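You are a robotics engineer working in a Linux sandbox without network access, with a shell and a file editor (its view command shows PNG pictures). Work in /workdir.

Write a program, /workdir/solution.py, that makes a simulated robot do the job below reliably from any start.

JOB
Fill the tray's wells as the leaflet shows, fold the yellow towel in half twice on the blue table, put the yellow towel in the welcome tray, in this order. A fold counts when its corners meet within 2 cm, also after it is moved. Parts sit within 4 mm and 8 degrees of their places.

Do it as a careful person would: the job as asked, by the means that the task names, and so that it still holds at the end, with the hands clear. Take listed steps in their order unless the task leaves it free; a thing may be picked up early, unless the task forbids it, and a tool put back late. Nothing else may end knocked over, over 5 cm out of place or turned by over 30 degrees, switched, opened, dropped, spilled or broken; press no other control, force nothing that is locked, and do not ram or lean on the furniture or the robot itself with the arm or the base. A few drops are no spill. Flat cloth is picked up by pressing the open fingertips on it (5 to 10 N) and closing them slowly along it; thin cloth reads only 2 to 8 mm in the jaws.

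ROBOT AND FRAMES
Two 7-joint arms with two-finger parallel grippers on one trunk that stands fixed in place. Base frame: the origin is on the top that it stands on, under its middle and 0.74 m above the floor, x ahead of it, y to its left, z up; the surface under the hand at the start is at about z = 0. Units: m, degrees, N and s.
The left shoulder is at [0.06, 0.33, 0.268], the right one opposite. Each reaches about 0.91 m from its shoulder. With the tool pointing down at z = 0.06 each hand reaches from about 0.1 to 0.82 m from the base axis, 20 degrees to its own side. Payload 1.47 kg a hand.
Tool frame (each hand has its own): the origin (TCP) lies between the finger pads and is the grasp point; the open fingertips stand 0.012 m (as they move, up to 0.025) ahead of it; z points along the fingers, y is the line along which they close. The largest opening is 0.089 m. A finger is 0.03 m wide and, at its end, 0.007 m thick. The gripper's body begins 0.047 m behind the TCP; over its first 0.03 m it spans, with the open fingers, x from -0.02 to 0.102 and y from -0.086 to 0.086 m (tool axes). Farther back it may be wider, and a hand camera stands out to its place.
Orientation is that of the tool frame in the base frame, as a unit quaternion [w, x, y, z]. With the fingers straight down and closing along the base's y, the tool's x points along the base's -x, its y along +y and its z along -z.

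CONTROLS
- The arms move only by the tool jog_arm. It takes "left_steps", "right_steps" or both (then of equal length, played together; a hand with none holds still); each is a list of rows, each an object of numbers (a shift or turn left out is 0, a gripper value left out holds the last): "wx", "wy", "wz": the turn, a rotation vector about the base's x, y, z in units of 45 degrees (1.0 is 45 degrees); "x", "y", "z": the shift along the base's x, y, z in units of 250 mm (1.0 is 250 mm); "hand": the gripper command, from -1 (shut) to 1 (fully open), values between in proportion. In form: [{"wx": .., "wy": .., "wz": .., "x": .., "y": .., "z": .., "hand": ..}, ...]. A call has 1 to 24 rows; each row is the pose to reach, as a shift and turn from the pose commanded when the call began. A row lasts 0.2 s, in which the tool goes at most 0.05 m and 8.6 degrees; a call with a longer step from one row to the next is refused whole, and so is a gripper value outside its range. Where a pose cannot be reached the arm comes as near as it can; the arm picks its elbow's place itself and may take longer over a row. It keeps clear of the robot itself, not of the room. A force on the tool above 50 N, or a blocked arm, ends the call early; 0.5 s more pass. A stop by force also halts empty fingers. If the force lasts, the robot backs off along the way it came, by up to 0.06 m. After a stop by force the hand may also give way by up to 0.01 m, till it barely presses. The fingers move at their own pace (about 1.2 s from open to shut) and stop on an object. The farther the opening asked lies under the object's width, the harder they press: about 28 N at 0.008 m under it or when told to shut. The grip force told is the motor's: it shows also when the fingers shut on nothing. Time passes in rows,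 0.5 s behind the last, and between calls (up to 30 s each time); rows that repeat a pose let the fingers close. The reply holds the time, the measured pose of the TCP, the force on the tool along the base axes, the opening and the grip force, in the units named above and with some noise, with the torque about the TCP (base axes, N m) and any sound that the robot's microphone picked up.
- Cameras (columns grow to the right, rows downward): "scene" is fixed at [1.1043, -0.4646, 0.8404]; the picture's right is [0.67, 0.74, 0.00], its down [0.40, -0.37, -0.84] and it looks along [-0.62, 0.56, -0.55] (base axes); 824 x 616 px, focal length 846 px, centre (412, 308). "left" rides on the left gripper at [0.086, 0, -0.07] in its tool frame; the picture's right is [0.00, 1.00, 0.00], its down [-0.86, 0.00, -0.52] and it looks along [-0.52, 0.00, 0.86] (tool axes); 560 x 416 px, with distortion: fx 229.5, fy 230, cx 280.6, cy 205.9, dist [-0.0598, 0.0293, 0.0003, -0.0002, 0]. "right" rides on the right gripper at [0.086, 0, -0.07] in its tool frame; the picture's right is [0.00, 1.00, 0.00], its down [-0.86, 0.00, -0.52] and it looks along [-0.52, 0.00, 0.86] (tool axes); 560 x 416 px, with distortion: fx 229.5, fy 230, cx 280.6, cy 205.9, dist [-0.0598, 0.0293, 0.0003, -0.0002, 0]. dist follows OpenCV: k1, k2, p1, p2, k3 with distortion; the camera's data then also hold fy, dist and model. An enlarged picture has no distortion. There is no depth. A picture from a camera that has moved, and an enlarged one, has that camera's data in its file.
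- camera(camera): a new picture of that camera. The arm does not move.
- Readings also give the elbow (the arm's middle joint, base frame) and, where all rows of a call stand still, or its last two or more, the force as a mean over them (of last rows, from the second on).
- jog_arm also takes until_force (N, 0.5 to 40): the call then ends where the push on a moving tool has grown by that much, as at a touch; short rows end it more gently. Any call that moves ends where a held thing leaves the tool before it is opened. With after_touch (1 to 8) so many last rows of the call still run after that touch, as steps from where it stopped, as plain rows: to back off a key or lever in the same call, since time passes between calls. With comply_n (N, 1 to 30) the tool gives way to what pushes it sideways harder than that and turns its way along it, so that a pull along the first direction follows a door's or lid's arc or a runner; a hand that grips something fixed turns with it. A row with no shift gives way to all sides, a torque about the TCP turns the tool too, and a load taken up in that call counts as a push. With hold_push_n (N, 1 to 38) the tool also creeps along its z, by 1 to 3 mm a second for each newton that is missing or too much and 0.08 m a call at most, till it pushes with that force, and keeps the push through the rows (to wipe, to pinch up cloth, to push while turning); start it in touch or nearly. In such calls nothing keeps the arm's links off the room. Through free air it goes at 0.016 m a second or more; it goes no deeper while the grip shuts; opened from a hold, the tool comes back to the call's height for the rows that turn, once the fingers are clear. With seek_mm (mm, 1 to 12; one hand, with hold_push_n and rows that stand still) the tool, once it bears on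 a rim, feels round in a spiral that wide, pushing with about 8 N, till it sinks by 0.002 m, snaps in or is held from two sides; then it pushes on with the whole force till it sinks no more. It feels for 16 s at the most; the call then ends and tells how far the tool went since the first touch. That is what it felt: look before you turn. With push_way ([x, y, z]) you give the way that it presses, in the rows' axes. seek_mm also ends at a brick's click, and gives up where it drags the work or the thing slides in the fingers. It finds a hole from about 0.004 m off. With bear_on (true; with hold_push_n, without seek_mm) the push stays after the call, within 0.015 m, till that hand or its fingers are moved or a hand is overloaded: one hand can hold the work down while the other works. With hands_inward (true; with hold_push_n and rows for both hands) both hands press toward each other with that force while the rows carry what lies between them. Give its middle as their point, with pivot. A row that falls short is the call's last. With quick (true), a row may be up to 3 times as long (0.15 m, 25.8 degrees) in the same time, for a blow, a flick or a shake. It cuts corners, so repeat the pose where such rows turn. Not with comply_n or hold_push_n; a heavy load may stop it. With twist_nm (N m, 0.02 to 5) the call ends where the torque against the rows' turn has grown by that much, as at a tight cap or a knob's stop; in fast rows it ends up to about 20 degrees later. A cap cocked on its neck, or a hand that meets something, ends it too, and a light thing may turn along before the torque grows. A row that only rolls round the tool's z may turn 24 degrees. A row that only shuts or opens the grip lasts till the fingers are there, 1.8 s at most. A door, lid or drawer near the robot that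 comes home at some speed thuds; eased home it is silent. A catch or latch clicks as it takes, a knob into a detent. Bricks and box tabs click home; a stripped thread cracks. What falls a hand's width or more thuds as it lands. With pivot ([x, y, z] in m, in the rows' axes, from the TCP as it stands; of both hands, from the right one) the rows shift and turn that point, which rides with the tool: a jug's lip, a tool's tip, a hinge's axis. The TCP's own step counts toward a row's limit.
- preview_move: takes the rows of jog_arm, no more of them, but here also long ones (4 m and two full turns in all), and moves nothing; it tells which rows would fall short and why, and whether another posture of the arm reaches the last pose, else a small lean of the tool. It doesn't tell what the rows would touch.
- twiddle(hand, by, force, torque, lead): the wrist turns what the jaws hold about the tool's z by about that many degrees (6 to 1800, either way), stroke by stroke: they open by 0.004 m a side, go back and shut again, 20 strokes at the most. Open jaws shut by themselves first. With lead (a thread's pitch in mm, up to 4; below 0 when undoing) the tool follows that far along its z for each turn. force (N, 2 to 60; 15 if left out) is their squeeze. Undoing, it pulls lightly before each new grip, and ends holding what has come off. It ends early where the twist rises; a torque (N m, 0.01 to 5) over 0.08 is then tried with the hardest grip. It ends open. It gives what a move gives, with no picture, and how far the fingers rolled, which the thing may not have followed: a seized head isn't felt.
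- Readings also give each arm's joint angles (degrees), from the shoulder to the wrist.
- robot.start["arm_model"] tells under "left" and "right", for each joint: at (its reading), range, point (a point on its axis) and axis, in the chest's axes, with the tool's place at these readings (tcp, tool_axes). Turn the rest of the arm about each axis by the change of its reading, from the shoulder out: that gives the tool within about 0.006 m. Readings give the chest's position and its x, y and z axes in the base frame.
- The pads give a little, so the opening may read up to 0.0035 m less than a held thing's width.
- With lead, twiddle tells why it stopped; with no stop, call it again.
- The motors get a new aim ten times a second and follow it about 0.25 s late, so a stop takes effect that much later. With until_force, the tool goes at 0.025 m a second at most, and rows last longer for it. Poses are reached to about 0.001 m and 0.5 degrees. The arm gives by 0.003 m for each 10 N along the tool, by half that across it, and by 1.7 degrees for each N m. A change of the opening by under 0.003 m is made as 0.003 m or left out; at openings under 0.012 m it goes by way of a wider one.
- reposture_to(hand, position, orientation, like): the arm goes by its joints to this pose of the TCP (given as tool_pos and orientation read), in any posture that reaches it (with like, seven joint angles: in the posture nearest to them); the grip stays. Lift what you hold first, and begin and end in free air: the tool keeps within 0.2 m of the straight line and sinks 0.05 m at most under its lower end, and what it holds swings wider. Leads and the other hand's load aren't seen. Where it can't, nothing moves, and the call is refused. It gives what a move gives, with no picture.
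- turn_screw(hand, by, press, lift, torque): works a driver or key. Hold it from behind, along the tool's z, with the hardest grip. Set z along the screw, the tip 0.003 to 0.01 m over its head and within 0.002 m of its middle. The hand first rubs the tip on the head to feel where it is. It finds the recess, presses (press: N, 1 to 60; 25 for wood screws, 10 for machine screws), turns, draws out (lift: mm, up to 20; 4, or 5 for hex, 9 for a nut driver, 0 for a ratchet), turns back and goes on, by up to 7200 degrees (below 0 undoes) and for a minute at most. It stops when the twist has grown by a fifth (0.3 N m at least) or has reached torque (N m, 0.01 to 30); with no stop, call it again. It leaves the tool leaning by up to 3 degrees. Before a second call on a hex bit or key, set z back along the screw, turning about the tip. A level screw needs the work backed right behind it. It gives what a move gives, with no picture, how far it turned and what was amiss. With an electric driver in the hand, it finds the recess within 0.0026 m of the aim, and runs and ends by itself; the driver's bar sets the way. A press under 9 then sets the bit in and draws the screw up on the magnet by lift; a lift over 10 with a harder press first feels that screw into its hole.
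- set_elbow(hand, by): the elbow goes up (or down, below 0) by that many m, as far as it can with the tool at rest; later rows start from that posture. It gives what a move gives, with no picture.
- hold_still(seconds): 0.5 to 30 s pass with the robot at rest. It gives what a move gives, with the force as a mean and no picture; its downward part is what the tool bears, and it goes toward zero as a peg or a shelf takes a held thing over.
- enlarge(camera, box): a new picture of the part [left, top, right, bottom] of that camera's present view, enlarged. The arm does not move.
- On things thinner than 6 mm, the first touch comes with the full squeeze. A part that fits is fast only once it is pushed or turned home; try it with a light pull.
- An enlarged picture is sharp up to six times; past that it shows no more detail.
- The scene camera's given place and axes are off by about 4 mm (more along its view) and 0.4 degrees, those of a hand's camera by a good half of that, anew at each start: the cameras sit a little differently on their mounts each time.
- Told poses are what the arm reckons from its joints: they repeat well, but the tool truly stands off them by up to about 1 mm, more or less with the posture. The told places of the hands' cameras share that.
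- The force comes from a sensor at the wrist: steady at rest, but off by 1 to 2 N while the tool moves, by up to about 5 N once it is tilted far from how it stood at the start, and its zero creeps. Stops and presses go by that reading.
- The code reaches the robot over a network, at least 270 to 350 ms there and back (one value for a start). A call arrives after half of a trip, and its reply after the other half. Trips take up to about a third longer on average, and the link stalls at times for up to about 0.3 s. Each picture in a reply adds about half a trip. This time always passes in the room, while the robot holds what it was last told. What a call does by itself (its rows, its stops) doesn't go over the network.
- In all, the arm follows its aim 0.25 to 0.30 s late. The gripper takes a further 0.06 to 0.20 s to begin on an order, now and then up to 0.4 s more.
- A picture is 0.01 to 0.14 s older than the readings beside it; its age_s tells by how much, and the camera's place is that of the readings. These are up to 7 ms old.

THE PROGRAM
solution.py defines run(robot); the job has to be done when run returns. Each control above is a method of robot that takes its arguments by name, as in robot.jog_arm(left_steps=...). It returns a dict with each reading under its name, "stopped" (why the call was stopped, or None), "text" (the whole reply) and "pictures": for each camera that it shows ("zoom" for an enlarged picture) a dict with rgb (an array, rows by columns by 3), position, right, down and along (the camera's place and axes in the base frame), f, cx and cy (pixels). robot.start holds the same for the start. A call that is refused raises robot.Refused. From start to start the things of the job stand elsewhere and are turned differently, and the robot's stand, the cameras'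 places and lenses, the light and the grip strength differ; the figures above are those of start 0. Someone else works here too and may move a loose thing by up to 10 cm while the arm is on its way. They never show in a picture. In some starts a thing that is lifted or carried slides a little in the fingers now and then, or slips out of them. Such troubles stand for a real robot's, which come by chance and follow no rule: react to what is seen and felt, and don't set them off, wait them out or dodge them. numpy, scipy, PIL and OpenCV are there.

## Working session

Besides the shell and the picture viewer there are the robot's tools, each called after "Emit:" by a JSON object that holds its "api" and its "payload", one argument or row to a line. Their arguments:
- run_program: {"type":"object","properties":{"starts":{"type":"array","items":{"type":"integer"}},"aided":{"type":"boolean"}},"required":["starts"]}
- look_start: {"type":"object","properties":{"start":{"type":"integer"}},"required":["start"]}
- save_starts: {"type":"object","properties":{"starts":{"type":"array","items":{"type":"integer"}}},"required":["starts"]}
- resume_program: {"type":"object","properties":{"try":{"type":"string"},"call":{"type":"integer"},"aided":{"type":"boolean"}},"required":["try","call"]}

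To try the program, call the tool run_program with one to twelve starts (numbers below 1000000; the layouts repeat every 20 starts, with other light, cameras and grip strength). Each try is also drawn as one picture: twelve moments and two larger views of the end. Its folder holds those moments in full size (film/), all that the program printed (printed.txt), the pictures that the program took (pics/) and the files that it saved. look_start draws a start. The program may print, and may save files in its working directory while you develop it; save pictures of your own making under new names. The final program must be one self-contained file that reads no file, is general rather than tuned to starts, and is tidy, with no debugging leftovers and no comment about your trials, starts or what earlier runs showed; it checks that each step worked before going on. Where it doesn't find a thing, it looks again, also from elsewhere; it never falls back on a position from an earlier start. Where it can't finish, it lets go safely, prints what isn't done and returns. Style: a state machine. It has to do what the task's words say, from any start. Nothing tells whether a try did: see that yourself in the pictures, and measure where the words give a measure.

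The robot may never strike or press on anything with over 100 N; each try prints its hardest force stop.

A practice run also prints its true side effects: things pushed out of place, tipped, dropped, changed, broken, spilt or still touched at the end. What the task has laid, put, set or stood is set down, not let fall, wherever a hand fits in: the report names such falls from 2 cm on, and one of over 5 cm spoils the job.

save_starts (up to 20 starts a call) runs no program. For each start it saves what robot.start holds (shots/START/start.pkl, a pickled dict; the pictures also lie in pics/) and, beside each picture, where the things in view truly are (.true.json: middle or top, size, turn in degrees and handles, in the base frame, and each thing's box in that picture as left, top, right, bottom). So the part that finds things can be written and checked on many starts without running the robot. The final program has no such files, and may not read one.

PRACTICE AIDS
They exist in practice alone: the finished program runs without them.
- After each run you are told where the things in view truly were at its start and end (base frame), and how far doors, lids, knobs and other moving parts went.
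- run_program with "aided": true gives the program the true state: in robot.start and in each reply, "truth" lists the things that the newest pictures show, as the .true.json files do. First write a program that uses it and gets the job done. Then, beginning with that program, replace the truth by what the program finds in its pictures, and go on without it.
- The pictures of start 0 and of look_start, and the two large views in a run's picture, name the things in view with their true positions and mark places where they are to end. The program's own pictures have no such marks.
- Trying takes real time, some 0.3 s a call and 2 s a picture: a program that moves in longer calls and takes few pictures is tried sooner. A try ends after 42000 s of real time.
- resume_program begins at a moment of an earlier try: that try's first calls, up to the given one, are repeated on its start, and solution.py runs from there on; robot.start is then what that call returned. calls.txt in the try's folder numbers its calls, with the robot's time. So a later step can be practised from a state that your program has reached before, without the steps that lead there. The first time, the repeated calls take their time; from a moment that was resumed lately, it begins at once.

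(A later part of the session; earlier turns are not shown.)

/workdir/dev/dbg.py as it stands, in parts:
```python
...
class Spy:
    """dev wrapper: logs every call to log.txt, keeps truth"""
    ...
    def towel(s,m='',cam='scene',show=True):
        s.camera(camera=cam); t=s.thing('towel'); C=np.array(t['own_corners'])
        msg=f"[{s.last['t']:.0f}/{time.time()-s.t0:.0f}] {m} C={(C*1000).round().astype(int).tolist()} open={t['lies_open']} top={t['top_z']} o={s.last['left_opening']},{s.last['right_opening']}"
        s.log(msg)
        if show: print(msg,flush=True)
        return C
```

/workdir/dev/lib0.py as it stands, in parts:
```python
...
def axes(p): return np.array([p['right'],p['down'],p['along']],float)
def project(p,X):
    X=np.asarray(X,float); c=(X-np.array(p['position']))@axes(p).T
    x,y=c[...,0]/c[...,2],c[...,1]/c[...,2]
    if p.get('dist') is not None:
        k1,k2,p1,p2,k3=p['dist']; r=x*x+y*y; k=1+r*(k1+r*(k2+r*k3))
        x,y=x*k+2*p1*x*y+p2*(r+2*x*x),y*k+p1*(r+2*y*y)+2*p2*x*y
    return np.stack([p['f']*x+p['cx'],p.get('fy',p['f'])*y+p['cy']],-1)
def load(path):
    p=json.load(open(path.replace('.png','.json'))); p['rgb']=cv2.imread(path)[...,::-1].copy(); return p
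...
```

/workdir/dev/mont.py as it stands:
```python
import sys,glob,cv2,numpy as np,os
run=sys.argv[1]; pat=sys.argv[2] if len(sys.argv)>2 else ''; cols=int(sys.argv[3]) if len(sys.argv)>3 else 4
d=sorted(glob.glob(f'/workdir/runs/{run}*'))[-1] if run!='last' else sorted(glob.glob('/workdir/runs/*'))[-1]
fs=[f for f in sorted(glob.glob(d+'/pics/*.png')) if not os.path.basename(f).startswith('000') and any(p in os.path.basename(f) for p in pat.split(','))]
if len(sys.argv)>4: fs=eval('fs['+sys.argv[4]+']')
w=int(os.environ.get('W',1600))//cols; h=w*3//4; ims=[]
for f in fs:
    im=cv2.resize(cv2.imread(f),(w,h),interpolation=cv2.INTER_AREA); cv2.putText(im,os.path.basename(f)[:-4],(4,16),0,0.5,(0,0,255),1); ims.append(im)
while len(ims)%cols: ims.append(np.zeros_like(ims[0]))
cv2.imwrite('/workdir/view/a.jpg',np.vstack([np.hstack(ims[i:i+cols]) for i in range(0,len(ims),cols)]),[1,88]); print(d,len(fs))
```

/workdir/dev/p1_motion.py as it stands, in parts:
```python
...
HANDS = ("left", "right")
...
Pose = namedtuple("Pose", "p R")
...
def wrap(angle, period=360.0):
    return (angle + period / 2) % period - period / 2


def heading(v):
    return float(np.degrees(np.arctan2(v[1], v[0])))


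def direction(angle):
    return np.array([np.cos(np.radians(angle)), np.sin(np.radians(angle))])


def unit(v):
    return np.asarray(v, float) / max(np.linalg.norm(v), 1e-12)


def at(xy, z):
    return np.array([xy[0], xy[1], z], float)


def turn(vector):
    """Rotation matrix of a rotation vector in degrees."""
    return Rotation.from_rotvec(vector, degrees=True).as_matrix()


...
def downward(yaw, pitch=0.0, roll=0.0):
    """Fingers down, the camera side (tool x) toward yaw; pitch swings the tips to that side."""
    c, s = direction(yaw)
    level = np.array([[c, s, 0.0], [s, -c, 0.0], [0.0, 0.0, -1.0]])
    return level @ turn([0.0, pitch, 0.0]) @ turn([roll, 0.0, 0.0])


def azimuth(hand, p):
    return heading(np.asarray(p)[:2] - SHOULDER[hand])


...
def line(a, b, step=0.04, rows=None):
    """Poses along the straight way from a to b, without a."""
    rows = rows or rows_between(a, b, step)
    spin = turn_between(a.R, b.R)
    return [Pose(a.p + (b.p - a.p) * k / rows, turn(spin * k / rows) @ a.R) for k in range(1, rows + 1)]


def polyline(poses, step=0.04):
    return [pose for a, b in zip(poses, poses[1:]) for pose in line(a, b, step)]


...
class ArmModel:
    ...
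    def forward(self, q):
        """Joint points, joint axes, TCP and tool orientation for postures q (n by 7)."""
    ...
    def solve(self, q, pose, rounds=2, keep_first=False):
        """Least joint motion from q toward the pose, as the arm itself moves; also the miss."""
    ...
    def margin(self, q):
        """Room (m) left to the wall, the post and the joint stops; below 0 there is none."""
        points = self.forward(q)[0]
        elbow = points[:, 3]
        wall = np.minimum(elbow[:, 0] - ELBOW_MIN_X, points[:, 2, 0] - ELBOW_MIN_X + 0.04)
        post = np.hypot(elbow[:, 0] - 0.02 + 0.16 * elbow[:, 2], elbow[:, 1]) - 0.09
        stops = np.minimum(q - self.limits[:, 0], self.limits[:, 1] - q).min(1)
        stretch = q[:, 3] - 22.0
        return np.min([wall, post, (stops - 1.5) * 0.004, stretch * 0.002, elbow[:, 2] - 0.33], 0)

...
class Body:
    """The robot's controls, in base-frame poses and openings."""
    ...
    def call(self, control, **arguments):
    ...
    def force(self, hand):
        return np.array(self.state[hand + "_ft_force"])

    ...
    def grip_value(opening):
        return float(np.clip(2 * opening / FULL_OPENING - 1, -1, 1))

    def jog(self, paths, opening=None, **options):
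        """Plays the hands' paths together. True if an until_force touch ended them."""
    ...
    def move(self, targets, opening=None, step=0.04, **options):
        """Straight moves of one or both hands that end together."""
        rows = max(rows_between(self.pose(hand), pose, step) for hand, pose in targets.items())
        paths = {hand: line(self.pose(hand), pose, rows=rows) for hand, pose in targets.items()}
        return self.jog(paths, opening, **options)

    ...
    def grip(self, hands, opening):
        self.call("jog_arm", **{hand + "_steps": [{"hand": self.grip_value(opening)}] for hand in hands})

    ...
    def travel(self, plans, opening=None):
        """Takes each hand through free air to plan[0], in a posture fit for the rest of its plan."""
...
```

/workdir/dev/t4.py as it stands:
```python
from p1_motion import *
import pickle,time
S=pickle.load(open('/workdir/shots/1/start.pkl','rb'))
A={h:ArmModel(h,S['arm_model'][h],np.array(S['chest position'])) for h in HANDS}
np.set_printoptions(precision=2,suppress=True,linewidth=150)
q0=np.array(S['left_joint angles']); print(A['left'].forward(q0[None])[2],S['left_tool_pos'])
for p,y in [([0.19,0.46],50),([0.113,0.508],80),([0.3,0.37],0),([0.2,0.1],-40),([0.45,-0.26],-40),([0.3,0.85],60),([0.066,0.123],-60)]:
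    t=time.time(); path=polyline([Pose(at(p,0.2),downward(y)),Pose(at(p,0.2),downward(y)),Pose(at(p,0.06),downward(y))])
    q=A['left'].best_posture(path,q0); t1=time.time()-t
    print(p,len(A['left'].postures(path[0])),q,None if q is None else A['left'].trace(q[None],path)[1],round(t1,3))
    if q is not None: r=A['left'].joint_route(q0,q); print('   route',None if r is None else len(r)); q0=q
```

```bash
cd /workdir/dev; cat >> t4.py <<'EOF'
print()
self=A['left']
for p,y in [([0.3,0.37],0),([0.19,0.46],50)]:
    pose=Pose(at(p,0.2),downward(y))
    sign=-1; toward=azimuth('left',pose.p); swings=np.arange(-105.,106,15); q=np.zeros((len(swings),7)); q[:]=[0.0, -15.0, 0.0, 115.0, 0.0, 70.0, -sign * wrap(heading(pose.R[:, 1]) + 90.0 - toward)]
    q[:, 0], q[:, 2] = sign * (toward + swings), -sign * swings * 0.8
    q,miss=self.solve(q,pose,14,True)
    P=self.forward(q)[0]
    print(np.c_[q,miss,self.margin(q),P[:,3]][1::2])
EOF
python3 t4.py | tail -16
```

```text
   route 2

[[  80.54 -102.37  -48.21  151.4   -57.22  119.98   56.2     0.     -0.09    0.05    0.63    0.24]
 [  50.54  -70.72  -45.54  155.69  -42.37   88.36   33.44    0.     -0.05   -0.08    0.56    0.4 ]
 [  20.54  -52.16  -25.9   158.6   -21.28   71.83   10.88    0.     -0.09   -0.12    0.42    0.49]
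 [  -9.46  -47.05   -0.01  159.52   -0.01   67.54   -9.47    0.     -0.09   -0.12    0.3     0.51]
 [ -39.46  -52.15   25.87  158.61   21.27   71.82  -29.82    0.     -0.05   -0.08    0.18    0.49]
 [ -69.46  -70.7    45.53  155.71   42.37   88.33  -52.38    0.     -0.01    0.      0.07    0.4 ]
 [ -99.46 -102.36   48.23  151.43   57.23  119.95  -75.15    0.     -0.09    0.15    0.05    0.24]]
[[  45.   -110.98  -39.89  158.22  -48.36  126.75   77.72    0.     -0.13   -0.12    0.56    0.2 ]
 [  15.    -87.55  -38.84  162.31  -39.71  101.29   53.79    0.     -0.18   -0.21    0.44    0.32]
 [ -15.    -70.41  -23.23  165.39  -21.94   83.92   29.26    0.     -0.17   -0.2     0.28    0.41]
 [ -45.    -64.93   -0.    166.52    0.     78.42    5.      0.     -0.08   -0.11    0.16    0.44]
 [ -75.    -70.42   23.23  165.4    21.95   83.92  -19.26    0.      0.      0.01    0.07    0.41]
 [-105.    -87.56   38.85  162.33   39.73  101.3   -43.8     0.     -0.01    0.17    0.06    0.32]
 [-135.   -110.99   39.9   158.23   48.37  126.76  -67.73    0.     -0.13    0.29    0.15    0.2 ]]
```

```bash
cd /workdir/dev; python3 - <<'EOF'
s=open('p1_motion.py').read()
s=s.replace("- 0.09\n","- 0.085\n").replace("stretch = q[:, 3] - 22.0","stretch = q[:, 3] - 32.0")
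s=s.replace("        return np.min([wall, post, (stops - 1.5) * 0.004, stretch * 0.002, elbow[:, 2] - 0.33], 0)","        height = elbow[:, 2] - np.where(elbow[:, 1] > 0.4, 0.38, 0.28)\n        return np.min([wall, post, height, (stops - 1.5) * 0.004, stretch * 0.002], 0)")
open('p1_motion.py','w').write(s)
EOF
cat > x1.py <<'EOF'
from p1_motion import *
from dbg import Spy
def pinch(b,T,g=0.045,push=7,rows=6,z0=0.036,hover=0.09,then=None):
    plans={}
    for h,(xy,yaw) in T.items():
        R=downward(yaw); plans[h]=[Pose(at(xy,hover),R)]+line(Pose(at(xy,hover),R),Pose(at(xy,0.03),R))+(then[h] if then else [])
    b.travel(plans,g)
    b.move({h:Pose(at(xy,z0),downward(yaw)) for h,(xy,yaw) in T.items()})
    b.call('jog_arm',hold_push_n=push,**{h+'_steps':[dict(hand=b.grip_value(g))]*2+[dict(hand=b.grip_value(g*(1-k/rows))) for k in range(1,rows+1)] for h in T})
def both(x,yl,yr,z,pitch=0,roll=0): return {'left':Pose(np.array([x,yl,z]),downward(0,pitch,roll)),'right':Pose(np.array([x,yr,z]),downward(0,pitch,-roll))}
EOF
cat > ../solution.py <<'EOF'
import sys; sys.path.insert(0,'/workdir/dev')
from x1 import *
def run(robot):
    s=Spy(robot); b=Body(s); C=s.towel('begin')
    pinch(b,{'right':(C[3][:2]+[-0.005,0.02],0),'left':([0.303,0.362],0)},hover=0.08,z0=0.04)
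    s.camera(camera='left'); s.camera(camera='right')
    b.move(both(0.42,0.30,0.02,0.15))
    b.move(both(0.46,0.15,-0.15,0.36)); s.towel('up')
    print(b.move(both(0.46,0.28,-0.28,0.36),until_force=3),b.force('left'),b.force('right')); s.towel('taut')
    y=b.pose('left').p[1]-0.004; print(y)
    b.jog({h:polyline([b.pose(h),both(0.47,y,-y,0.31)[h],both(0.24,y,-y,0.12,-20)[h],both(0.22,y,-y,0.045,-20)[h]],0.035) for h in HANDS}); s.towel('laid')
    b.grip(HANDS,0.06)
    b.move(both(0.36,0.25,-0.25,0.3)); s.towel('released'); s.camera(camera='left'); s.camera(camera='right')
EOF
```

```text
(no output)
```

Emit:
{"api": "resume_program", "payload": {
  "try": "runs/005_start1",
  "call": 64,
  "aided": true
}}

```text
start 1: the program ran to its end; ended at 253 s after 19 calls; force stops 0; side effects: none; picture: runs/009_start1/film.png
truly, at the start (base frame, m): oak welcome tray middle [0.244, 0.678, 0.017], turned 78.0 degrees; blue tooth tumbler middle [0.172, 0.04, 0.043], turned -26.0 degrees; little shampoo bottle middle [0.265, 0.028, 0.039], turned 55.0 degrees; little gel bottle middle [0.367, -0.09, 0.043], turned -115.0 degrees; little lotion bottle middle [0.479, 0.158, 0.046], turned -24.0 degrees; wrapped rose soap middle [0.322, 0.038, 0.031], turned 79.0 degrees; yellow towel middle [0.284, 0.238, 0.022], its own corners [[0.196, 0.189, 0.009], [0.313, 0.321, 0.003], [0.296, 0.258, 0.064], [0.343, 0.087, 0.003]], 25% lying open; blue table top [0.17, 0.3, 0.0], turned 90.0 degrees; welcome tray top [0.251, 0.715, 0.006], turned 78.0 degrees
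truly, at the end (base frame, m): oak welcome tray middle [0.244, 0.683, 0.017], turned 78.0 degrees; blue tooth tumbler middle [0.109, 0.605, 0.049], turned -12.0 degrees; little shampoo bottle middle [0.174, 0.591, 0.045], turned 47.0 degrees; little gel bottle middle [0.227, 0.581, 0.049], turned -94.0 degrees; little lotion bottle middle [0.277, 0.57, 0.052], turned -16.0 degrees; wrapped rose soap middle [0.35, 0.556, 0.041], turned 79.0 degrees; yellow towel middle [0.224, 0.03, 0.011], its own corners [[0.386, -0.138, 0.003], [0.271, 0.229, 0.006], [0.143, 0.134, 0.026], [0.164, -0.231, 0.026]], 49% lying open; blue table top [0.17, 0.3, 0.0], turned 90.0 degrees; welcome tray top [0.252, 0.72, 0.006], turned 78.0 degrees
[211/3] begin C=[[196, 189, 9], [313, 321, 3], [296, 258, 64], [343, 87, 3]] open=0.25 top=0.064 o=0.064,0.0889
[236/246] up C=[[497, -158, 73], [499, 173, 214], [402, 86, 281], [468, -150, 330]] open=0.25 top=0.348 o=0.0073,0.0044
True [-0.4 -3.5 -0.5] [0.1 3.2 0. ]
[241/294] taut C=[[443, -136, 97], [485, 265, 207], [406, 157, 306], [468, -232, 330]] open=0.19 top=0.367 o=0.0075,0.0044
0.2261
[245/337] laid C=[[386, -138, 3], [266, 250, 14], [151, 151, 25], [217, -227, 14]] open=0.46 top=0.044 o=0.0073,0.0044
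[251/378] released C=[[386, -138, 3], [271, 229, 6], [143, 134, 26], [164, -231, 26]] open=0.49 top=0.051 o=0.0603,0.0603
```

```bash
cd /workdir; cat $(ls -d runs/* | tail -1)/log.txt | grep -v camera | sed 's/hardest press[^N]*N//' | cut -c1-250; python3 dev/mont.py last '' 4 -8:
```

```text
[211/3] begin C=[[196, 189, 9], [313, 321, 3], [296, 258, 64], [343, 87, 3]] open=0.25 top=0.064 o=0.064,0.0889
2 t=214/14 reposture_to {'hand': 'left'}  |l [0.3025, 0.3624, 0.0801] o=0.064 F=[-0.2, -0.4, -0.4] e=-0.02 
3 t=219/29 jog_arm {'right_steps': 20, 'left_steps': 20}  |l [0.3036, 0.3616, 0.0804] o=0.0452 F=[0.1, -0.2, -0.6] e=-0.02 |r [0.3378, 0.1067, 0.0793] o=0.0452 F=[0.0, -0.3, 0.4] e=0.17 
4 t=221/41 jog_arm {'right_steps': 2, 'left_steps': 2}  |l [0.3026, 0.3619, 0.04] o=0.0452 F=[-0.1, -1.1, 0.7] e=0.02 |r [0.3385, 0.107, 0.0408] o=0.0452 F=[0.4, 0.0, 0.5] e=0.18 
5 t=231/178 jog_arm {'hold_push_n': 7, 'right_steps': 8, 'left_steps': 8}  |l [0.305, 0.362, 0.0356] o=0.0075 F=[0.6, -0.4, 6.9] e=0.03 |r [0.3388, 0.1099, 0.0303] o=0.0073 F=[-0.2, -0.2, 7.0] e=0.19 
8 t=234/218 jog_arm {'left_steps': 5, 'right_steps': 5}  |l [0.4178, 0.3005, 0.147] o=0.0073 F=[-0.2, -0.5, -0.7] e=0.03 |r [0.4189, 0.017, 0.146] o=0.0044 F=[0.2, 0.1, 0.2] e=0.15 
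9 t=236/241 jog_arm {'left_steps': 7, 'right_steps': 7}  |l [0.4603, 0.1496, 0.3603] o=0.0073 F=[0.0, -0.4, -0.9] e=0.05 |r [0.4599, -0.1501, 0.3596] o=0.0044 F=[0.4, 0.0, -0.1] e=0.07 
[236/246] up C=[[497, -158, 73], [499, 173, 214], [402, 86, 281], [468, -150, 330]] open=0.25 top=0.348 o=0.0073,0.0044
11 t=241/289 jog_arm {'left_steps': 4, 'right_steps': 4, 'until_force': 3}  |l [0.4593, 0.2301, 0.3588] o=0.0075 F=[-0.4, -3.5, -0.5] e=0.04 |r [0.4604, -0.2309, 0.3602] o=0.0044 F=[0.1, 3.2, 0.0] e=0.05  stopped in row 3 (left hand): the force on th
[241/294] taut C=[[443, -136, 97], [485, 265, 207], [406, 157, 306], [468, -232, 330]] open=0.19 top=0.367 o=0.0075,0.0044
13 t=245/332 jog_arm {'left_steps': 14, 'right_steps': 14}  |l [0.2201, 0.2264, 0.0471] o=0.0073 F=[-1.0, -1.4, 3.6] e=-0.04 |r [0.2193, -0.2263, 0.0446] o=0.0044 F=[0.2, 1.5, 0.0] e=0.02 
[245/337] laid C=[[386, -138, 3], [266, 250, 14], [151, 151, 25], [217, -227, 14]] open=0.46 top=0.044 o=0.0073,0.0044
15 t=248/359 jog_arm {'left_steps': 1, 'right_steps': 1}  |l [0.2207, 0.2267, 0.0456] o=0.0603 F=[-0.3, 0.3, 1.4] e=-0.04 |r [0.2198, -0.2263, 0.0446] o=0.0603 F=[0.5, 0.2, 0.3] e=0.02 
16 t=251/376 jog_arm {'left_steps': 8, 'right_steps': 8}  |l [0.3597, 0.25, 0.2998] o=0.0603 F=[-0.1, -0.3, -0.2] e=-0.06 |r [0.36, -0.2501, 0.3005] o=0.0603 F=[0.2, 0.1, 0.1] e=-0.05 
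[251/378] released C=[[386, -138, 3], [271, 229, 6], [143, 134, 26], [164, -231, 26]] open=0.49 top=0.051 o=0.0603,0.0603
/workdir/runs/009_start1 8
```

View /workdir/view/a.jpg

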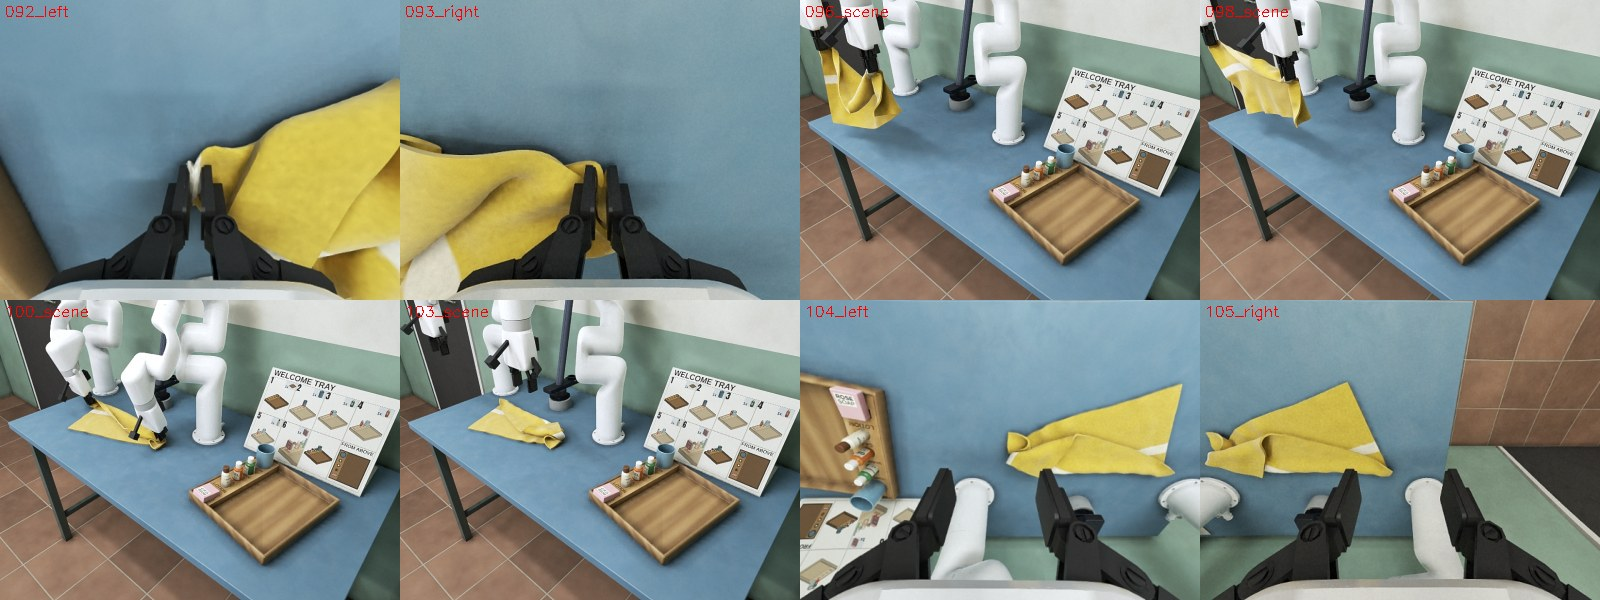

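```bash
cd /workdir/dev; cat > t5.py <<'EOF'
from lib0 import *
import collections
S=collections.defaultdict(list); tabs=[]
cols={'tumbler':(255,128,0),'shampoo':(0,160,0),'gel':(0,128,255),'lotion':(128,128,128),'soap':(255,0,255),'towel':(0,220,220),'oak':(0,60,120),'table':(255,0,0)}
img=np.full((700,1400,3),255,np.uint8)
rng=np.random.default_rng(0)
for s in range(20):
    d=pickle.load(open(f'/workdir/shots/{s}/start.pkl','rb'))
    for c,p in d['pictures'].items():
        T=json.load(open(f'/workdir/shots/{s}/pics/000_{c}.true.json'))['things']
        rgb=cv2.GaussianBlur(p['rgb'].astype(np.float32),(0,0),0.8)+4; H,W=rgb.shape[:2]
        def samp(X):
            uv=project(p,X); ok=(uv[:,0]>0)&(uv[:,0]<W-1)&(uv[:,1]>0)&(uv[:,1]<H-1)&(((X-p['position'])@p['along'])>0.05); uv=uv[ok].astype(int); return rgb[uv[:,1],uv[:,0]]
        t=samp(np.c_[rng.uniform(0.1,0.5,3000),rng.uniform(-0.35,0.85,3000),np.zeros(3000)]); t=t[t[:,2]>t[:,0]*1.1]; ref=np.median(t,0); tabs.append(ref)
        def plot(v,col):
            L=np.log(v/ref); a=L[:,0]-L[:,2]; b=L[:,1]-(L[:,0]+L[:,2])/2
            for x,y,l in zip(a,b,L.mean(1)):
                cv2.circle(img,(int(150+x*200),int(400-y*350)),1,col,-1); cv2.circle(img,(int(850+x*200),int(300-l*200)),1,col,-1)
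        plot(t[:40],cols['table'])
        for th in T:
            for n in cols:
                if n in th['name'] and 'centre' in th:
                    r={'towel':(0.05,0.07,0),'oak':(0.1,0.1,0),'tumbler':(.02,.02,.025)}.get(n,(0.007,0.007,0.02))
                    plot(samp(np.array(th['centre'])+rng.uniform(-1,1,(30,3))*r),cols[n])
for x in [0,1,2]: cv2.line(img,(150+x*200,0),(150+x*200,700),(0,0,0)); cv2.line(img,(850+x*200,0),(850+x*200,700),(0,0,0))
for y in [0,0.5]: cv2.line(img,(0,int(400-y*350)),(700,int(400-y*350)),(0,0,0))
for y in [-1,0,1]: cv2.line(img,(700,int(300-y*200)),(1400,int(300-y*200)),(0,0,0))
cv2.imwrite('/workdir/view/a.jpg',img); tabs=np.array(tabs); print(np.percentile(tabs,[0,10,50,90,100],0),np.percentile(np.log(tabs[:,0]/tabs[:,2]),[0,50,100]))
EOF
python3 t5.py
```

```text
[[ 78.20820618  99.48866272 107.86984253]
 [ 87.14625092 109.67812424 121.17859955]
 [107.98628998 130.83162689 151.33026886]
 [126.5437233  156.40661926 180.21537628]
 [144.84542847 170.54585266 191.28027344]] [-0.49521774 -0.35416263 -0.16271652]
```

View /workdir/view/a.jpg

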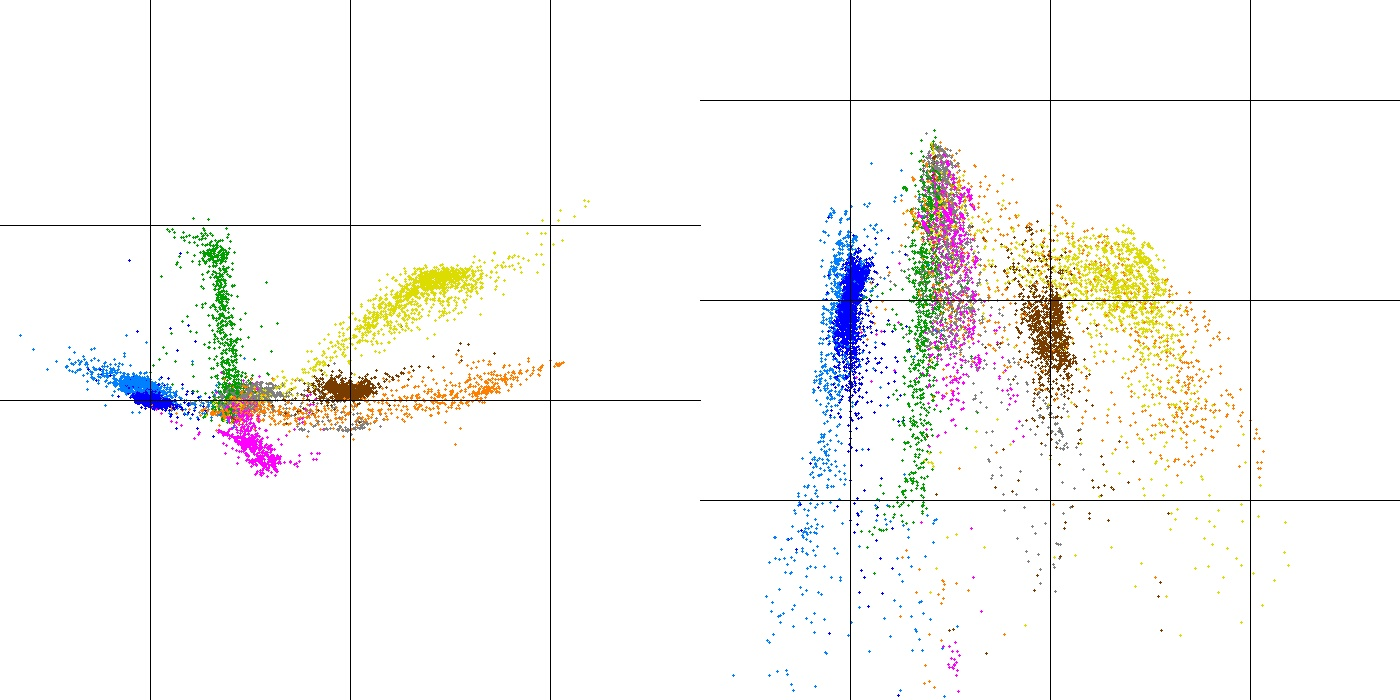

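```bash
cd /workdir/dev; cat > p2_view.py <<'EOF'
from p1_motion import *
#<
# ----------------------------------------------------------------------------
# Pictures
# ----------------------------------------------------------------------------

TABLE_FRONT = 0.51
CAMERA_IN_TOOL = np.array([0.086, 0.0, -0.07])


class Grid:
    """A raster on a level plane: columns along u, rows along v (u turned left)."""

    def __init__(self, middle, size, cell, angle=0.0):
        self.cell = cell
        self.axes = np.array([direction(angle), direction(angle + 90.0)])
        self.shape = (int(size[1] / cell) + 1, int(size[0] / cell) + 1)
        self.origin = np.asarray(middle, float)[:2] - (np.array(self.shape[::-1]) - 1) * cell / 2 @ self.axes

    def to_xy(self, cells):
        return self.origin + np.asarray(cells, float) * self.cell @ self.axes

    def to_cell(self, xy):
        return (np.asarray(xy, float)[..., :2] - self.origin) @ self.axes.T / self.cell

    def points(self, z):
        xy = self.to_xy(np.stack(np.meshgrid(np.arange(self.shape[1]), np.arange(self.shape[0])), -1))
        return np.dstack([xy, np.full(self.shape, z)])

    def read(self, raster, xy):
        cells = self.to_cell(xy)
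        return ndimage.map_coordinates(raster.astype(np.float32), [cells[..., 1], cells[..., 0]], order=1)


class View:
    """A picture with its camera. Colours are told relative to the table's blue."""

    def __init__(self, picture, mount=None, table_colour=None):
        self.told_position = np.array(picture["position"], float)
        told = np.array([picture["right"], picture["down"], picture["along"]], float)
        self.told_axes = Rotation.from_matrix(told).as_matrix()
        self.focal = np.array([picture["f"], picture.get("fy", picture["f"])])
        self.centre = np.array([picture["cx"], picture["cy"]])
        self.dist = picture.get("dist")
        self.remount(np.zeros(6) if mount is None else mount)
        self.rgb = cv2.GaussianBlur(picture["rgb"].astype(np.float32), (0, 0), 0.7) + 4.0
        self.size = np.array(self.rgb.shape[1::-1])
        self.table_colour = self.find_table_colour() if table_colour is None else table_colour
        red, green, blue = np.moveaxis(np.log(self.rgb / self.table_colour), 2, 0)
        # warmth, greenness and lightness; all three are 0 on the table
        self.tones = np.dstack([red - blue, green - (red + blue) / 2, (red + green + blue) / 3]).astype(np.float32)

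    def remount(self, mount):
        """Corrects the told camera place by a shift (m) and a turn (degrees) in its own axes."""
        self.position = self.told_position + mount[:3] @ self.told_axes
        self.axes = turn(mount[3:]) @ self.told_axes

    def find_table_colour(self):
        spots = Grid((0.25, 0.25), (0.5, 1.2), 0.008).points(0.0).reshape(-1, 3)
        colours = self.sample(self.rgb, spots[self.sees(spots)])
        colours = colours[(colours[:, 2] > 1.1 * colours[:, 0]) & (colours[:, 2] > 50)]
        return np.median(colours, 0) if len(colours) > 20 else np.array([108.0, 131.0, 151.0])

    def project(self, points):
        local = (np.asarray(points, float) - self.position) @ self.axes.T
        plane = local[..., :2] / np.maximum(local[..., 2:], 1e-3)
        if self.dist is not None:
            k1, k2, p1, p2, k3 = self.dist
            x, y = plane[..., 0], plane[..., 1]
            r = np.minimum(x * x + y * y, 4.0)
            k = 1 + r * (k1 + r * (k2 + r * k3))
            plane = np.stack([x * k + 2 * p1 * x * y + p2 * (r + 2 * x * x),
                              y * k + p1 * (r + 2 * y * y) + 2 * p2 * x * y], -1)
        return plane * self.focal + self.centre - 0.5

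    def rays(self, pixels):
        plane = (np.asarray(pixels, float) + 0.5 - self.centre) / self.focal
        if self.dist is not None:
            plane = cv2.undistortPoints(plane.reshape(-1, 1, 2), np.eye(3), np.array(self.dist, float)).reshape(plane.shape)
        return np.concatenate([plane, np.ones(plane.shape[:-1] + (1,))], -1) @ self.axes

    def on_level(self, pixels, z):
        rays = self.rays(pixels)
        return self.position + rays * ((z - self.position[2]) / np.minimum(rays[..., 2:], -1e-3))

    def sees(self, points, border=2):
        pixels = self.project(points)
        ahead = (np.asarray(points) - self.position) @ self.axes[2] > 0.02
        return ahead & np.all((pixels >= border) & (pixels <= self.size - 1 - border), -1)

    @staticmethod
    def read(image, pixels):
        flat = np.clip(pixels, -1e4, 1e4).astype(np.float32).reshape(-1, 2)
        padded = np.zeros((-(-max(len(flat), 1) // 1024) * 1024, 2), np.float32)
        padded[:len(flat)] = flat
        values = cv2.remap(image, padded.reshape(-1, 1024, 2), None, cv2.INTER_LINEAR, borderMode=cv2.BORDER_REPLICATE)
        return values.reshape(len(padded), -1)[:len(flat)].reshape(pixels.shape[:-1] + image.shape[2:])

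    def sample(self, image, points):
        return self.read(image, self.project(points))


def is_yellow(tones):
    warmth, green = tones[..., 0], tones[..., 1]
    return (warmth > 0.7) & (green > 0.06 + 0.07 * warmth)


def is_pale(tones):
    warmth, green, light = np.moveaxis(tones, -1, 0)
    return (warmth > 0.25) & (warmth < 1.0) & (green > -0.06) & (green < 0.16) & (light > -0.35)


def is_black(tones):
    return (tones[..., 2] < -0.9) & (tones[..., 0] > 0.1) & (tones[..., 0] < 0.8)


def disc(radius):
    return cv2.getStructuringElement(cv2.MORPH_ELLIPSE, (2 * int(radius) + 1,) * 2)


def largest_blob(mask):
    count, labels, stats, _ = cv2.connectedComponentsWithStats(mask.astype(np.uint8))
    if count < 2:
        return np.zeros(mask.shape, bool)
    return labels == 1 + np.argmax(stats[1:, cv2.CC_STAT_AREA])
EOF
cat > tl.py <<'EOF'
from p2_view import *
import glob,json,os,pickle,sys
np.set_printoptions(precision=4,suppress=True,linewidth=160)
def pic(path):
    p=json.load(open(path.replace('.png','.json'))); p['rgb']=cv2.imread(path)[...,::-1].copy(); return p
def run_dir(r='last'): return sorted(glob.glob('/workdir/runs/*'))[-1] if r=='last' else sorted(glob.glob(f'/workdir/runs/{r}*'))[-1]
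def pics(r,pat=''): return [f for f in sorted(glob.glob(run_dir(r)+'/pics/*.png')) if pat in os.path.basename(f)]
def topview(v,g,z=0.004,ticks=0.1):
    im=np.clip(v.sample(v.rgb,g.points(z)),0,255).astype(np.uint8)[...,::-1].copy()
    if ticks:
        for x in np.arange(0,0.6,ticks):
            for y in np.arange(-0.5,1,ticks): cv2.drawMarker(im,tuple(int(round(c)) for c in g.to_cell([x,y])),(0,0,255) if abs(y)<1e-6 else (0,0,0),0,5)
    return im
def show(ims,cols,name='a',q=88):
    h=max(i.shape[0] for i in ims); w=max(i.shape[1] for i in ims)
    ims=[np.pad(i if i.ndim==3 else np.dstack([i]*3),((0,h-i.shape[0]),(0,w-i.shape[1]),(0,0))) for i in ims]
    while len(ims)%cols: ims.append(np.zeros_like(ims[0]))
    cv2.imwrite(f'/workdir/view/{name}.jpg',np.vstack([np.hstack(ims[i:i+cols]) for i in range(0,len(ims),cols)]),[1,q])
EOF
cat > t6.py <<'EOF'
from tl import *
g=Grid((0.3,0),(0.7,0.45),0.001,-90); ims=[]
for f in pics(sys.argv[1] if len(sys.argv)>1 else 'last')[-2:]:
    v=View(pic(f)); ims.append(topview(v,g)[::-1])
show(ims,2)
EOF
python3 t6.py
```

```text
(no output)
```

View /workdir/view/a.jpg

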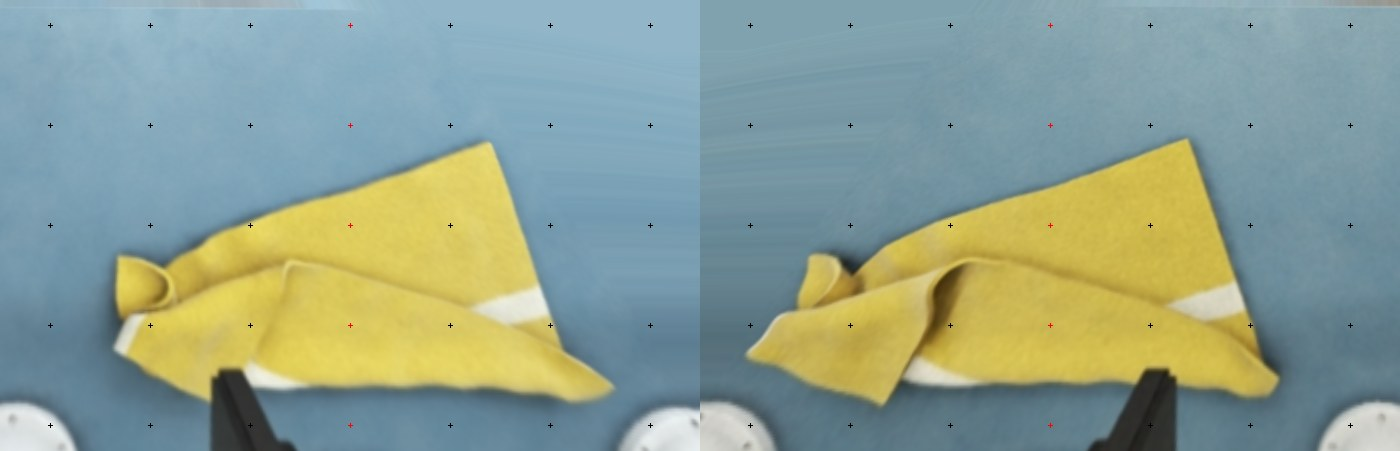

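```bash
cd /workdir/dev; cat >> x1.py <<'EOF'
def qpinch(b,T,g=0.045,push=6,rows=4,z0=0.045,hover=0.08,each=False):
    plans={}
    for h,(xy,yaw) in T.items():
        R=downward(yaw); plans[h]=[Pose(at(xy,hover),R)]+line(Pose(at(xy,hover),R),Pose(at(xy,0.03),R))
    b.travel(plans,g)
    b.move({h:Pose(at(xy,z0),downward(yaw)) for h,(xy,yaw) in T.items()})
    for grp in ([[h] for h in T] if each else [list(T)]):
        b.move({h:Pose(at(T[h][0],0.021),downward(T[h][1])) for h in grp},step=0.005,until_force=push)
    b.call('jog_arm',**{h+'_steps':[dict(hand=b.grip_value(g*(1-k/rows))) for k in range(1,rows+1)] for h in T})
def taut(b,x,z,y0,y1=0.28):
    b.move(both(x,y0,-y0,z)); b.move(both(x,y1,-y1,z),until_force=2.5); return (b.pose('left').p[1]-b.pose('right').p[1])/2-0.003
EOF
cat > ../solution.py <<'EOF'
import sys; sys.path.insert(0,'/workdir/dev')
from x1 import *
def run(robot):
    s=Spy(robot); b=Body(s); C=np.array([[386, -138, 3]])/1000
    d=direction(110); n=direction(200)
    qpinch(b,{'right':(C[0][:2]+0.02*d+0.017*n,20),'left':([0.255,0.215],20)},each=True)
    s.camera(camera='left'); s.camera(camera='right')
    b.move(both(0.40,0.18,-0.18,0.17))
    y=taut(b,0.47,0.35,0.195); s.towel('taut %.3f'%y)
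    b.jog({h:polyline([b.pose(h),both(0.25,y,-y,0.13,-20)[h],both(0.23,y,-y,0.05,-20)[h]],0.035) for h in HANDS})
    b.grip(HANDS,0.06)
    b.move(both(0.42,0.2,-0.2,0.27)); C=s.towel('released'); s.camera(camera='left'); s.camera(camera='right')
    far=sorted(sorted(C,key=lambda c:-c[0])[:2],key=lambda c:-c[1]); L,Rr=far[0][:2],far[1][:2]
    print('far',L,Rr,np.linalg.norm(L-Rr))
    if np.linalg.norm(L-Rr)<0.42: return
    d=unit(L-Rr); n=np.array([-d[1],d[0]]); yaw=heading(d)-90
    qpinch(b,{'left':(L-0.02*d+0.017*n,yaw),'right':(Rr+0.02*d+0.017*n,yaw)},z0=0.036)
    s.camera(camera='left'); s.camera(camera='right')
    y=np.linalg.norm(L-Rr)/2-0.0425
    b.move(both(0.45,y,-y,0.17)); y=taut(b,0.47,0.35,y); s.towel('taut %.3f'%y)
    b.jog({h:polyline([b.pose(h),both(0.28,y,-y,0.17)[h],both(0.37,y,-y,0.10)[h]],0.03) for h in HANDS}); C=s.towel('half')
    s.camera(camera='left'); s.camera(camera='right')
EOF
```

```text
(no output)
```

Emit:
{"api": "resume_program", "payload": {
  "try": "runs/009_start1",
  "call": 83,
  "aided": true
}}

```text
start 1: the program ran to its end; ended at 288 s after 19 calls; force stops 0; side effects: none; picture: runs/010_start1/film.png
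truly, at the start (base frame, m): oak welcome tray middle [0.244, 0.678, 0.017], turned 78.0 degrees; blue tooth tumbler middle [0.172, 0.04, 0.043], turned -26.0 degrees; little shampoo bottle middle [0.265, 0.028, 0.039], turned 55.0 degrees; little gel bottle middle [0.367, -0.09, 0.043], turned -115.0 degrees; little lotion bottle middle [0.479, 0.158, 0.046], turned -24.0 degrees; wrapped rose soap middle [0.322, 0.038, 0.031], turned 79.0 degrees; yellow towel middle [0.284, 0.238, 0.022], its own corners [[0.196, 0.189, 0.009], [0.313, 0.321, 0.003], [0.296, 0.258, 0.064], [0.343, 0.087, 0.003]], 25% lying open; blue table top [0.17, 0.3, 0.0], turned 90.0 degrees; welcome tray top [0.251, 0.715, 0.006], turned 78.0 degrees
truly, at the end (base frame, m): oak welcome tray middle [0.244, 0.683, 0.017], turned 78.0 degrees; blue tooth tumbler middle [0.109, 0.605, 0.049], turned -12.0 degrees; little shampoo bottle middle [0.174, 0.591, 0.045], turned 47.0 degrees; little gel bottle middle [0.227, 0.581, 0.049], turned -94.0 degrees; little lotion bottle middle [0.277, 0.57, 0.052], turned -16.0 degrees; wrapped rose soap middle [0.35, 0.556, 0.041], turned 79.0 degrees; yellow towel middle [0.25, -0.011, 0.009], its own corners [[0.234, -0.229, 0.009], [0.231, 0.212, 0.014], [0.277, 0.013, 0.003], [0.362, -0.249, 0.006]], 55% lying open; blue table top [0.17, 0.3, 0.0], turned 90.0 degrees; welcome tray top [0.252, 0.72, 0.006], turned 78.0 degrees
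[278/148] taut 0.202 C=[[485, -206, 324], [484, 206, 323], [461, 17, 163], [456, -247, 92]] open=0.18 top=0.34 o=0.0039,0.0044
[287/196] released C=[[234, -229, 9], [231, 212, 14], [277, 13, 3], [362, -249, 6]] open=0.55 top=0.039 o=0.0603,0.0603
far [0.277 0.013] [ 0.362 -0.249] 0.27544327909753036
```

```bash
cd /workdir; cat > dev/lg <<'EOF'
#!/bin/bash
d=$(ls -d /workdir/runs/${1:-*}* | tail -1)
grep -vE "camera|^\[" $d/log.txt | sed -E "s/hardest press[^N]*N//; s/'(left|right)_steps': /\1/g; s/stopped in row ([0-9]+) \(([a-z]+) hand\)/STOP \1 \2/; s/the force on the tool changed.*//; s/jog_arm //" | cut -c1-${2:-230}
EOF
chmod +x dev/lg; dev/lg; python3 dev/mont.py last '' 4 -12:
```

```text
1 t=255/6 reposture_to {'hand': 'left'}  |l [0.4845, 0.2164, 0.3289] o=0.0603 F=[-0.1, -0.3, -0.2] e=0.07 
2 t=259/14 reposture_to {'hand': 'left'}  |l [0.2555, 0.2148, 0.0801] o=0.0603 F=[0.0, -0.3, -0.4] e=0.04 
3 t=261/19 {right6, left6}  |l [0.2549, 0.2158, 0.08] o=0.0452 F=[-0.2, -0.1, 0.0] e=0.04 |r [0.3634, -0.1257, 0.0796] o=0.0452 F=[0.0, 0.0, 0.2] e=0.08 
4 t=262/22 {right1, left1}  |l [0.2555, 0.2148, 0.0454] o=0.0452 F=[-0.2, -0.5, -0.2] e=0.07 |r [0.3628, -0.1241, 0.0457] o=0.0452 F=[0.1, 0.2, -0.1] e=0.11 
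5 t=264/31 {right5, 'until_force': 6}  |r [0.3635, -0.1246, 0.0273] o=0.0455 F=[0.6, 0.0, 3.3] e=0.13  STOP 5 right: 
6 t=266/41 {left5, 'until_force': 6}  |l [0.2558, 0.2145, 0.0301] o=0.0452 F=[-0.3, 0.2, 2.5] e=0.08  STOP 5 left: 
7 t=271/76 {right4, left4}  |l [0.2565, 0.2143, 0.0308] o=0.0039 F=[1.1, -1.0, 3.2] e=0.08 |r [0.3633, -0.1238, 0.0284] o=0.0044 F=[-0.8, 2.0, 3.4] e=0.13 
10 t=274/108 {left6, right6}  |l [0.3993, 0.1804, 0.1686] o=0.0039 F=[-0.2, -0.5, -0.6] e=0.13 |r [0.4006, -0.1813, 0.1691] o=0.0044 F=[0.1, 0.5, 0.0] e=0.04 
11 t=277/131 {left5, right5}  |l [0.4694, 0.1954, 0.3489] o=0.0039 F=[-0.1, -0.6, -0.7] e=0.15 |r [0.469, -0.1945, 0.3496] o=0.0044 F=[0.3, 0.3, -0.1] e=0.06 
12 t=278/144 {left3, right3, 'until_force': 2.5}  |l [0.4689, 0.2055, 0.3493] o=0.0039 F=[-0.1, -1.9, -0.6] e=0.14 |r [0.4693, -0.2047, 0.35] o=0.0044 F=[0.0, 1.8, -0.4] e=0.06  STOP 1 right: 
14 t=282/177 {left12, right12}  |l [0.2298, 0.202, 0.05] o=0.0039 F=[0.4, 0.0, -0.2] e=0.13 |r [0.2295, -0.2023, 0.0498] o=0.0044 F=[0.3, 0.6, 0.3] e=0.03 
15 t=284/188 {left1, right1}  |l [0.23, 0.2023, 0.0501] o=0.0603 F=[-0.2, -0.3, -0.1] e=0.13 |r [0.2299, -0.2023, 0.0499] o=0.0603 F=[0.3, 0.4, 0.4] e=0.03 
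16 t=287/194 {left8, right8}  |l [0.4199, 0.1995, 0.2703] o=0.0603 F=[-0.6, -0.4, -0.1] e=0.12 |r [0.4206, -0.1996, 0.2705] o=0.0603 F=[0.1, 0.1, 0.2] e=0.02 
/workdir/runs/010_start1 7
```

View /workdir/view/a.jpg

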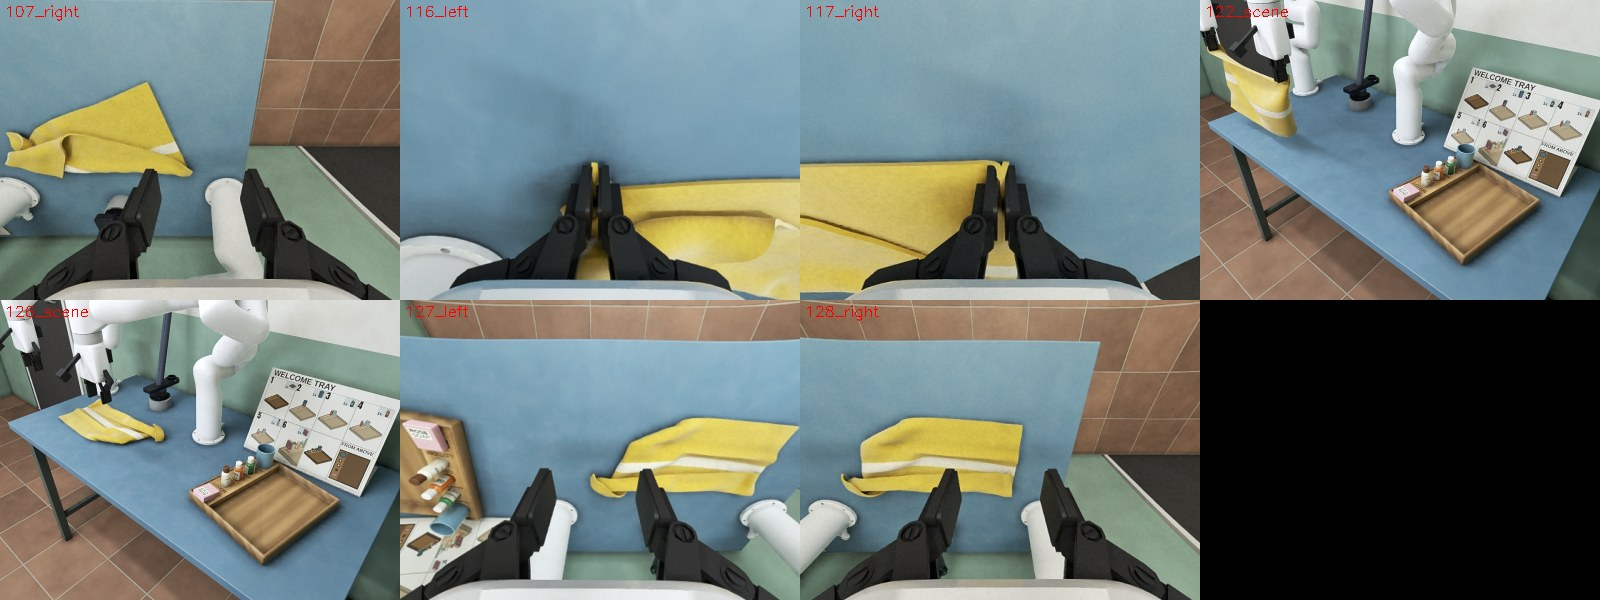

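```bash
cd /workdir/dev; cat > t6.py <<'EOF'
from tl import *
g=Grid((0.3,0),(0.7,0.45),0.001,-90); ims=[]
f=pics('last','scene')[-2]; ims.append(cv2.resize(cv2.imread(f)[40:300,0:260],(450,450),interpolation=cv2.INTER_CUBIC))
ims.append(topview(View(pic(pics('last')[-1])),g)[::-1])
ims.append(cv2.imread(pics('last','left')[-2]))
cv2.imwrite('/workdir/view/a.jpg',np.hstack([cv2.resize(i,(i.shape[1]*450//i.shape[0],450)) for i in ims]))
EOF
python3 t6.py
```

```text
(no output)
```

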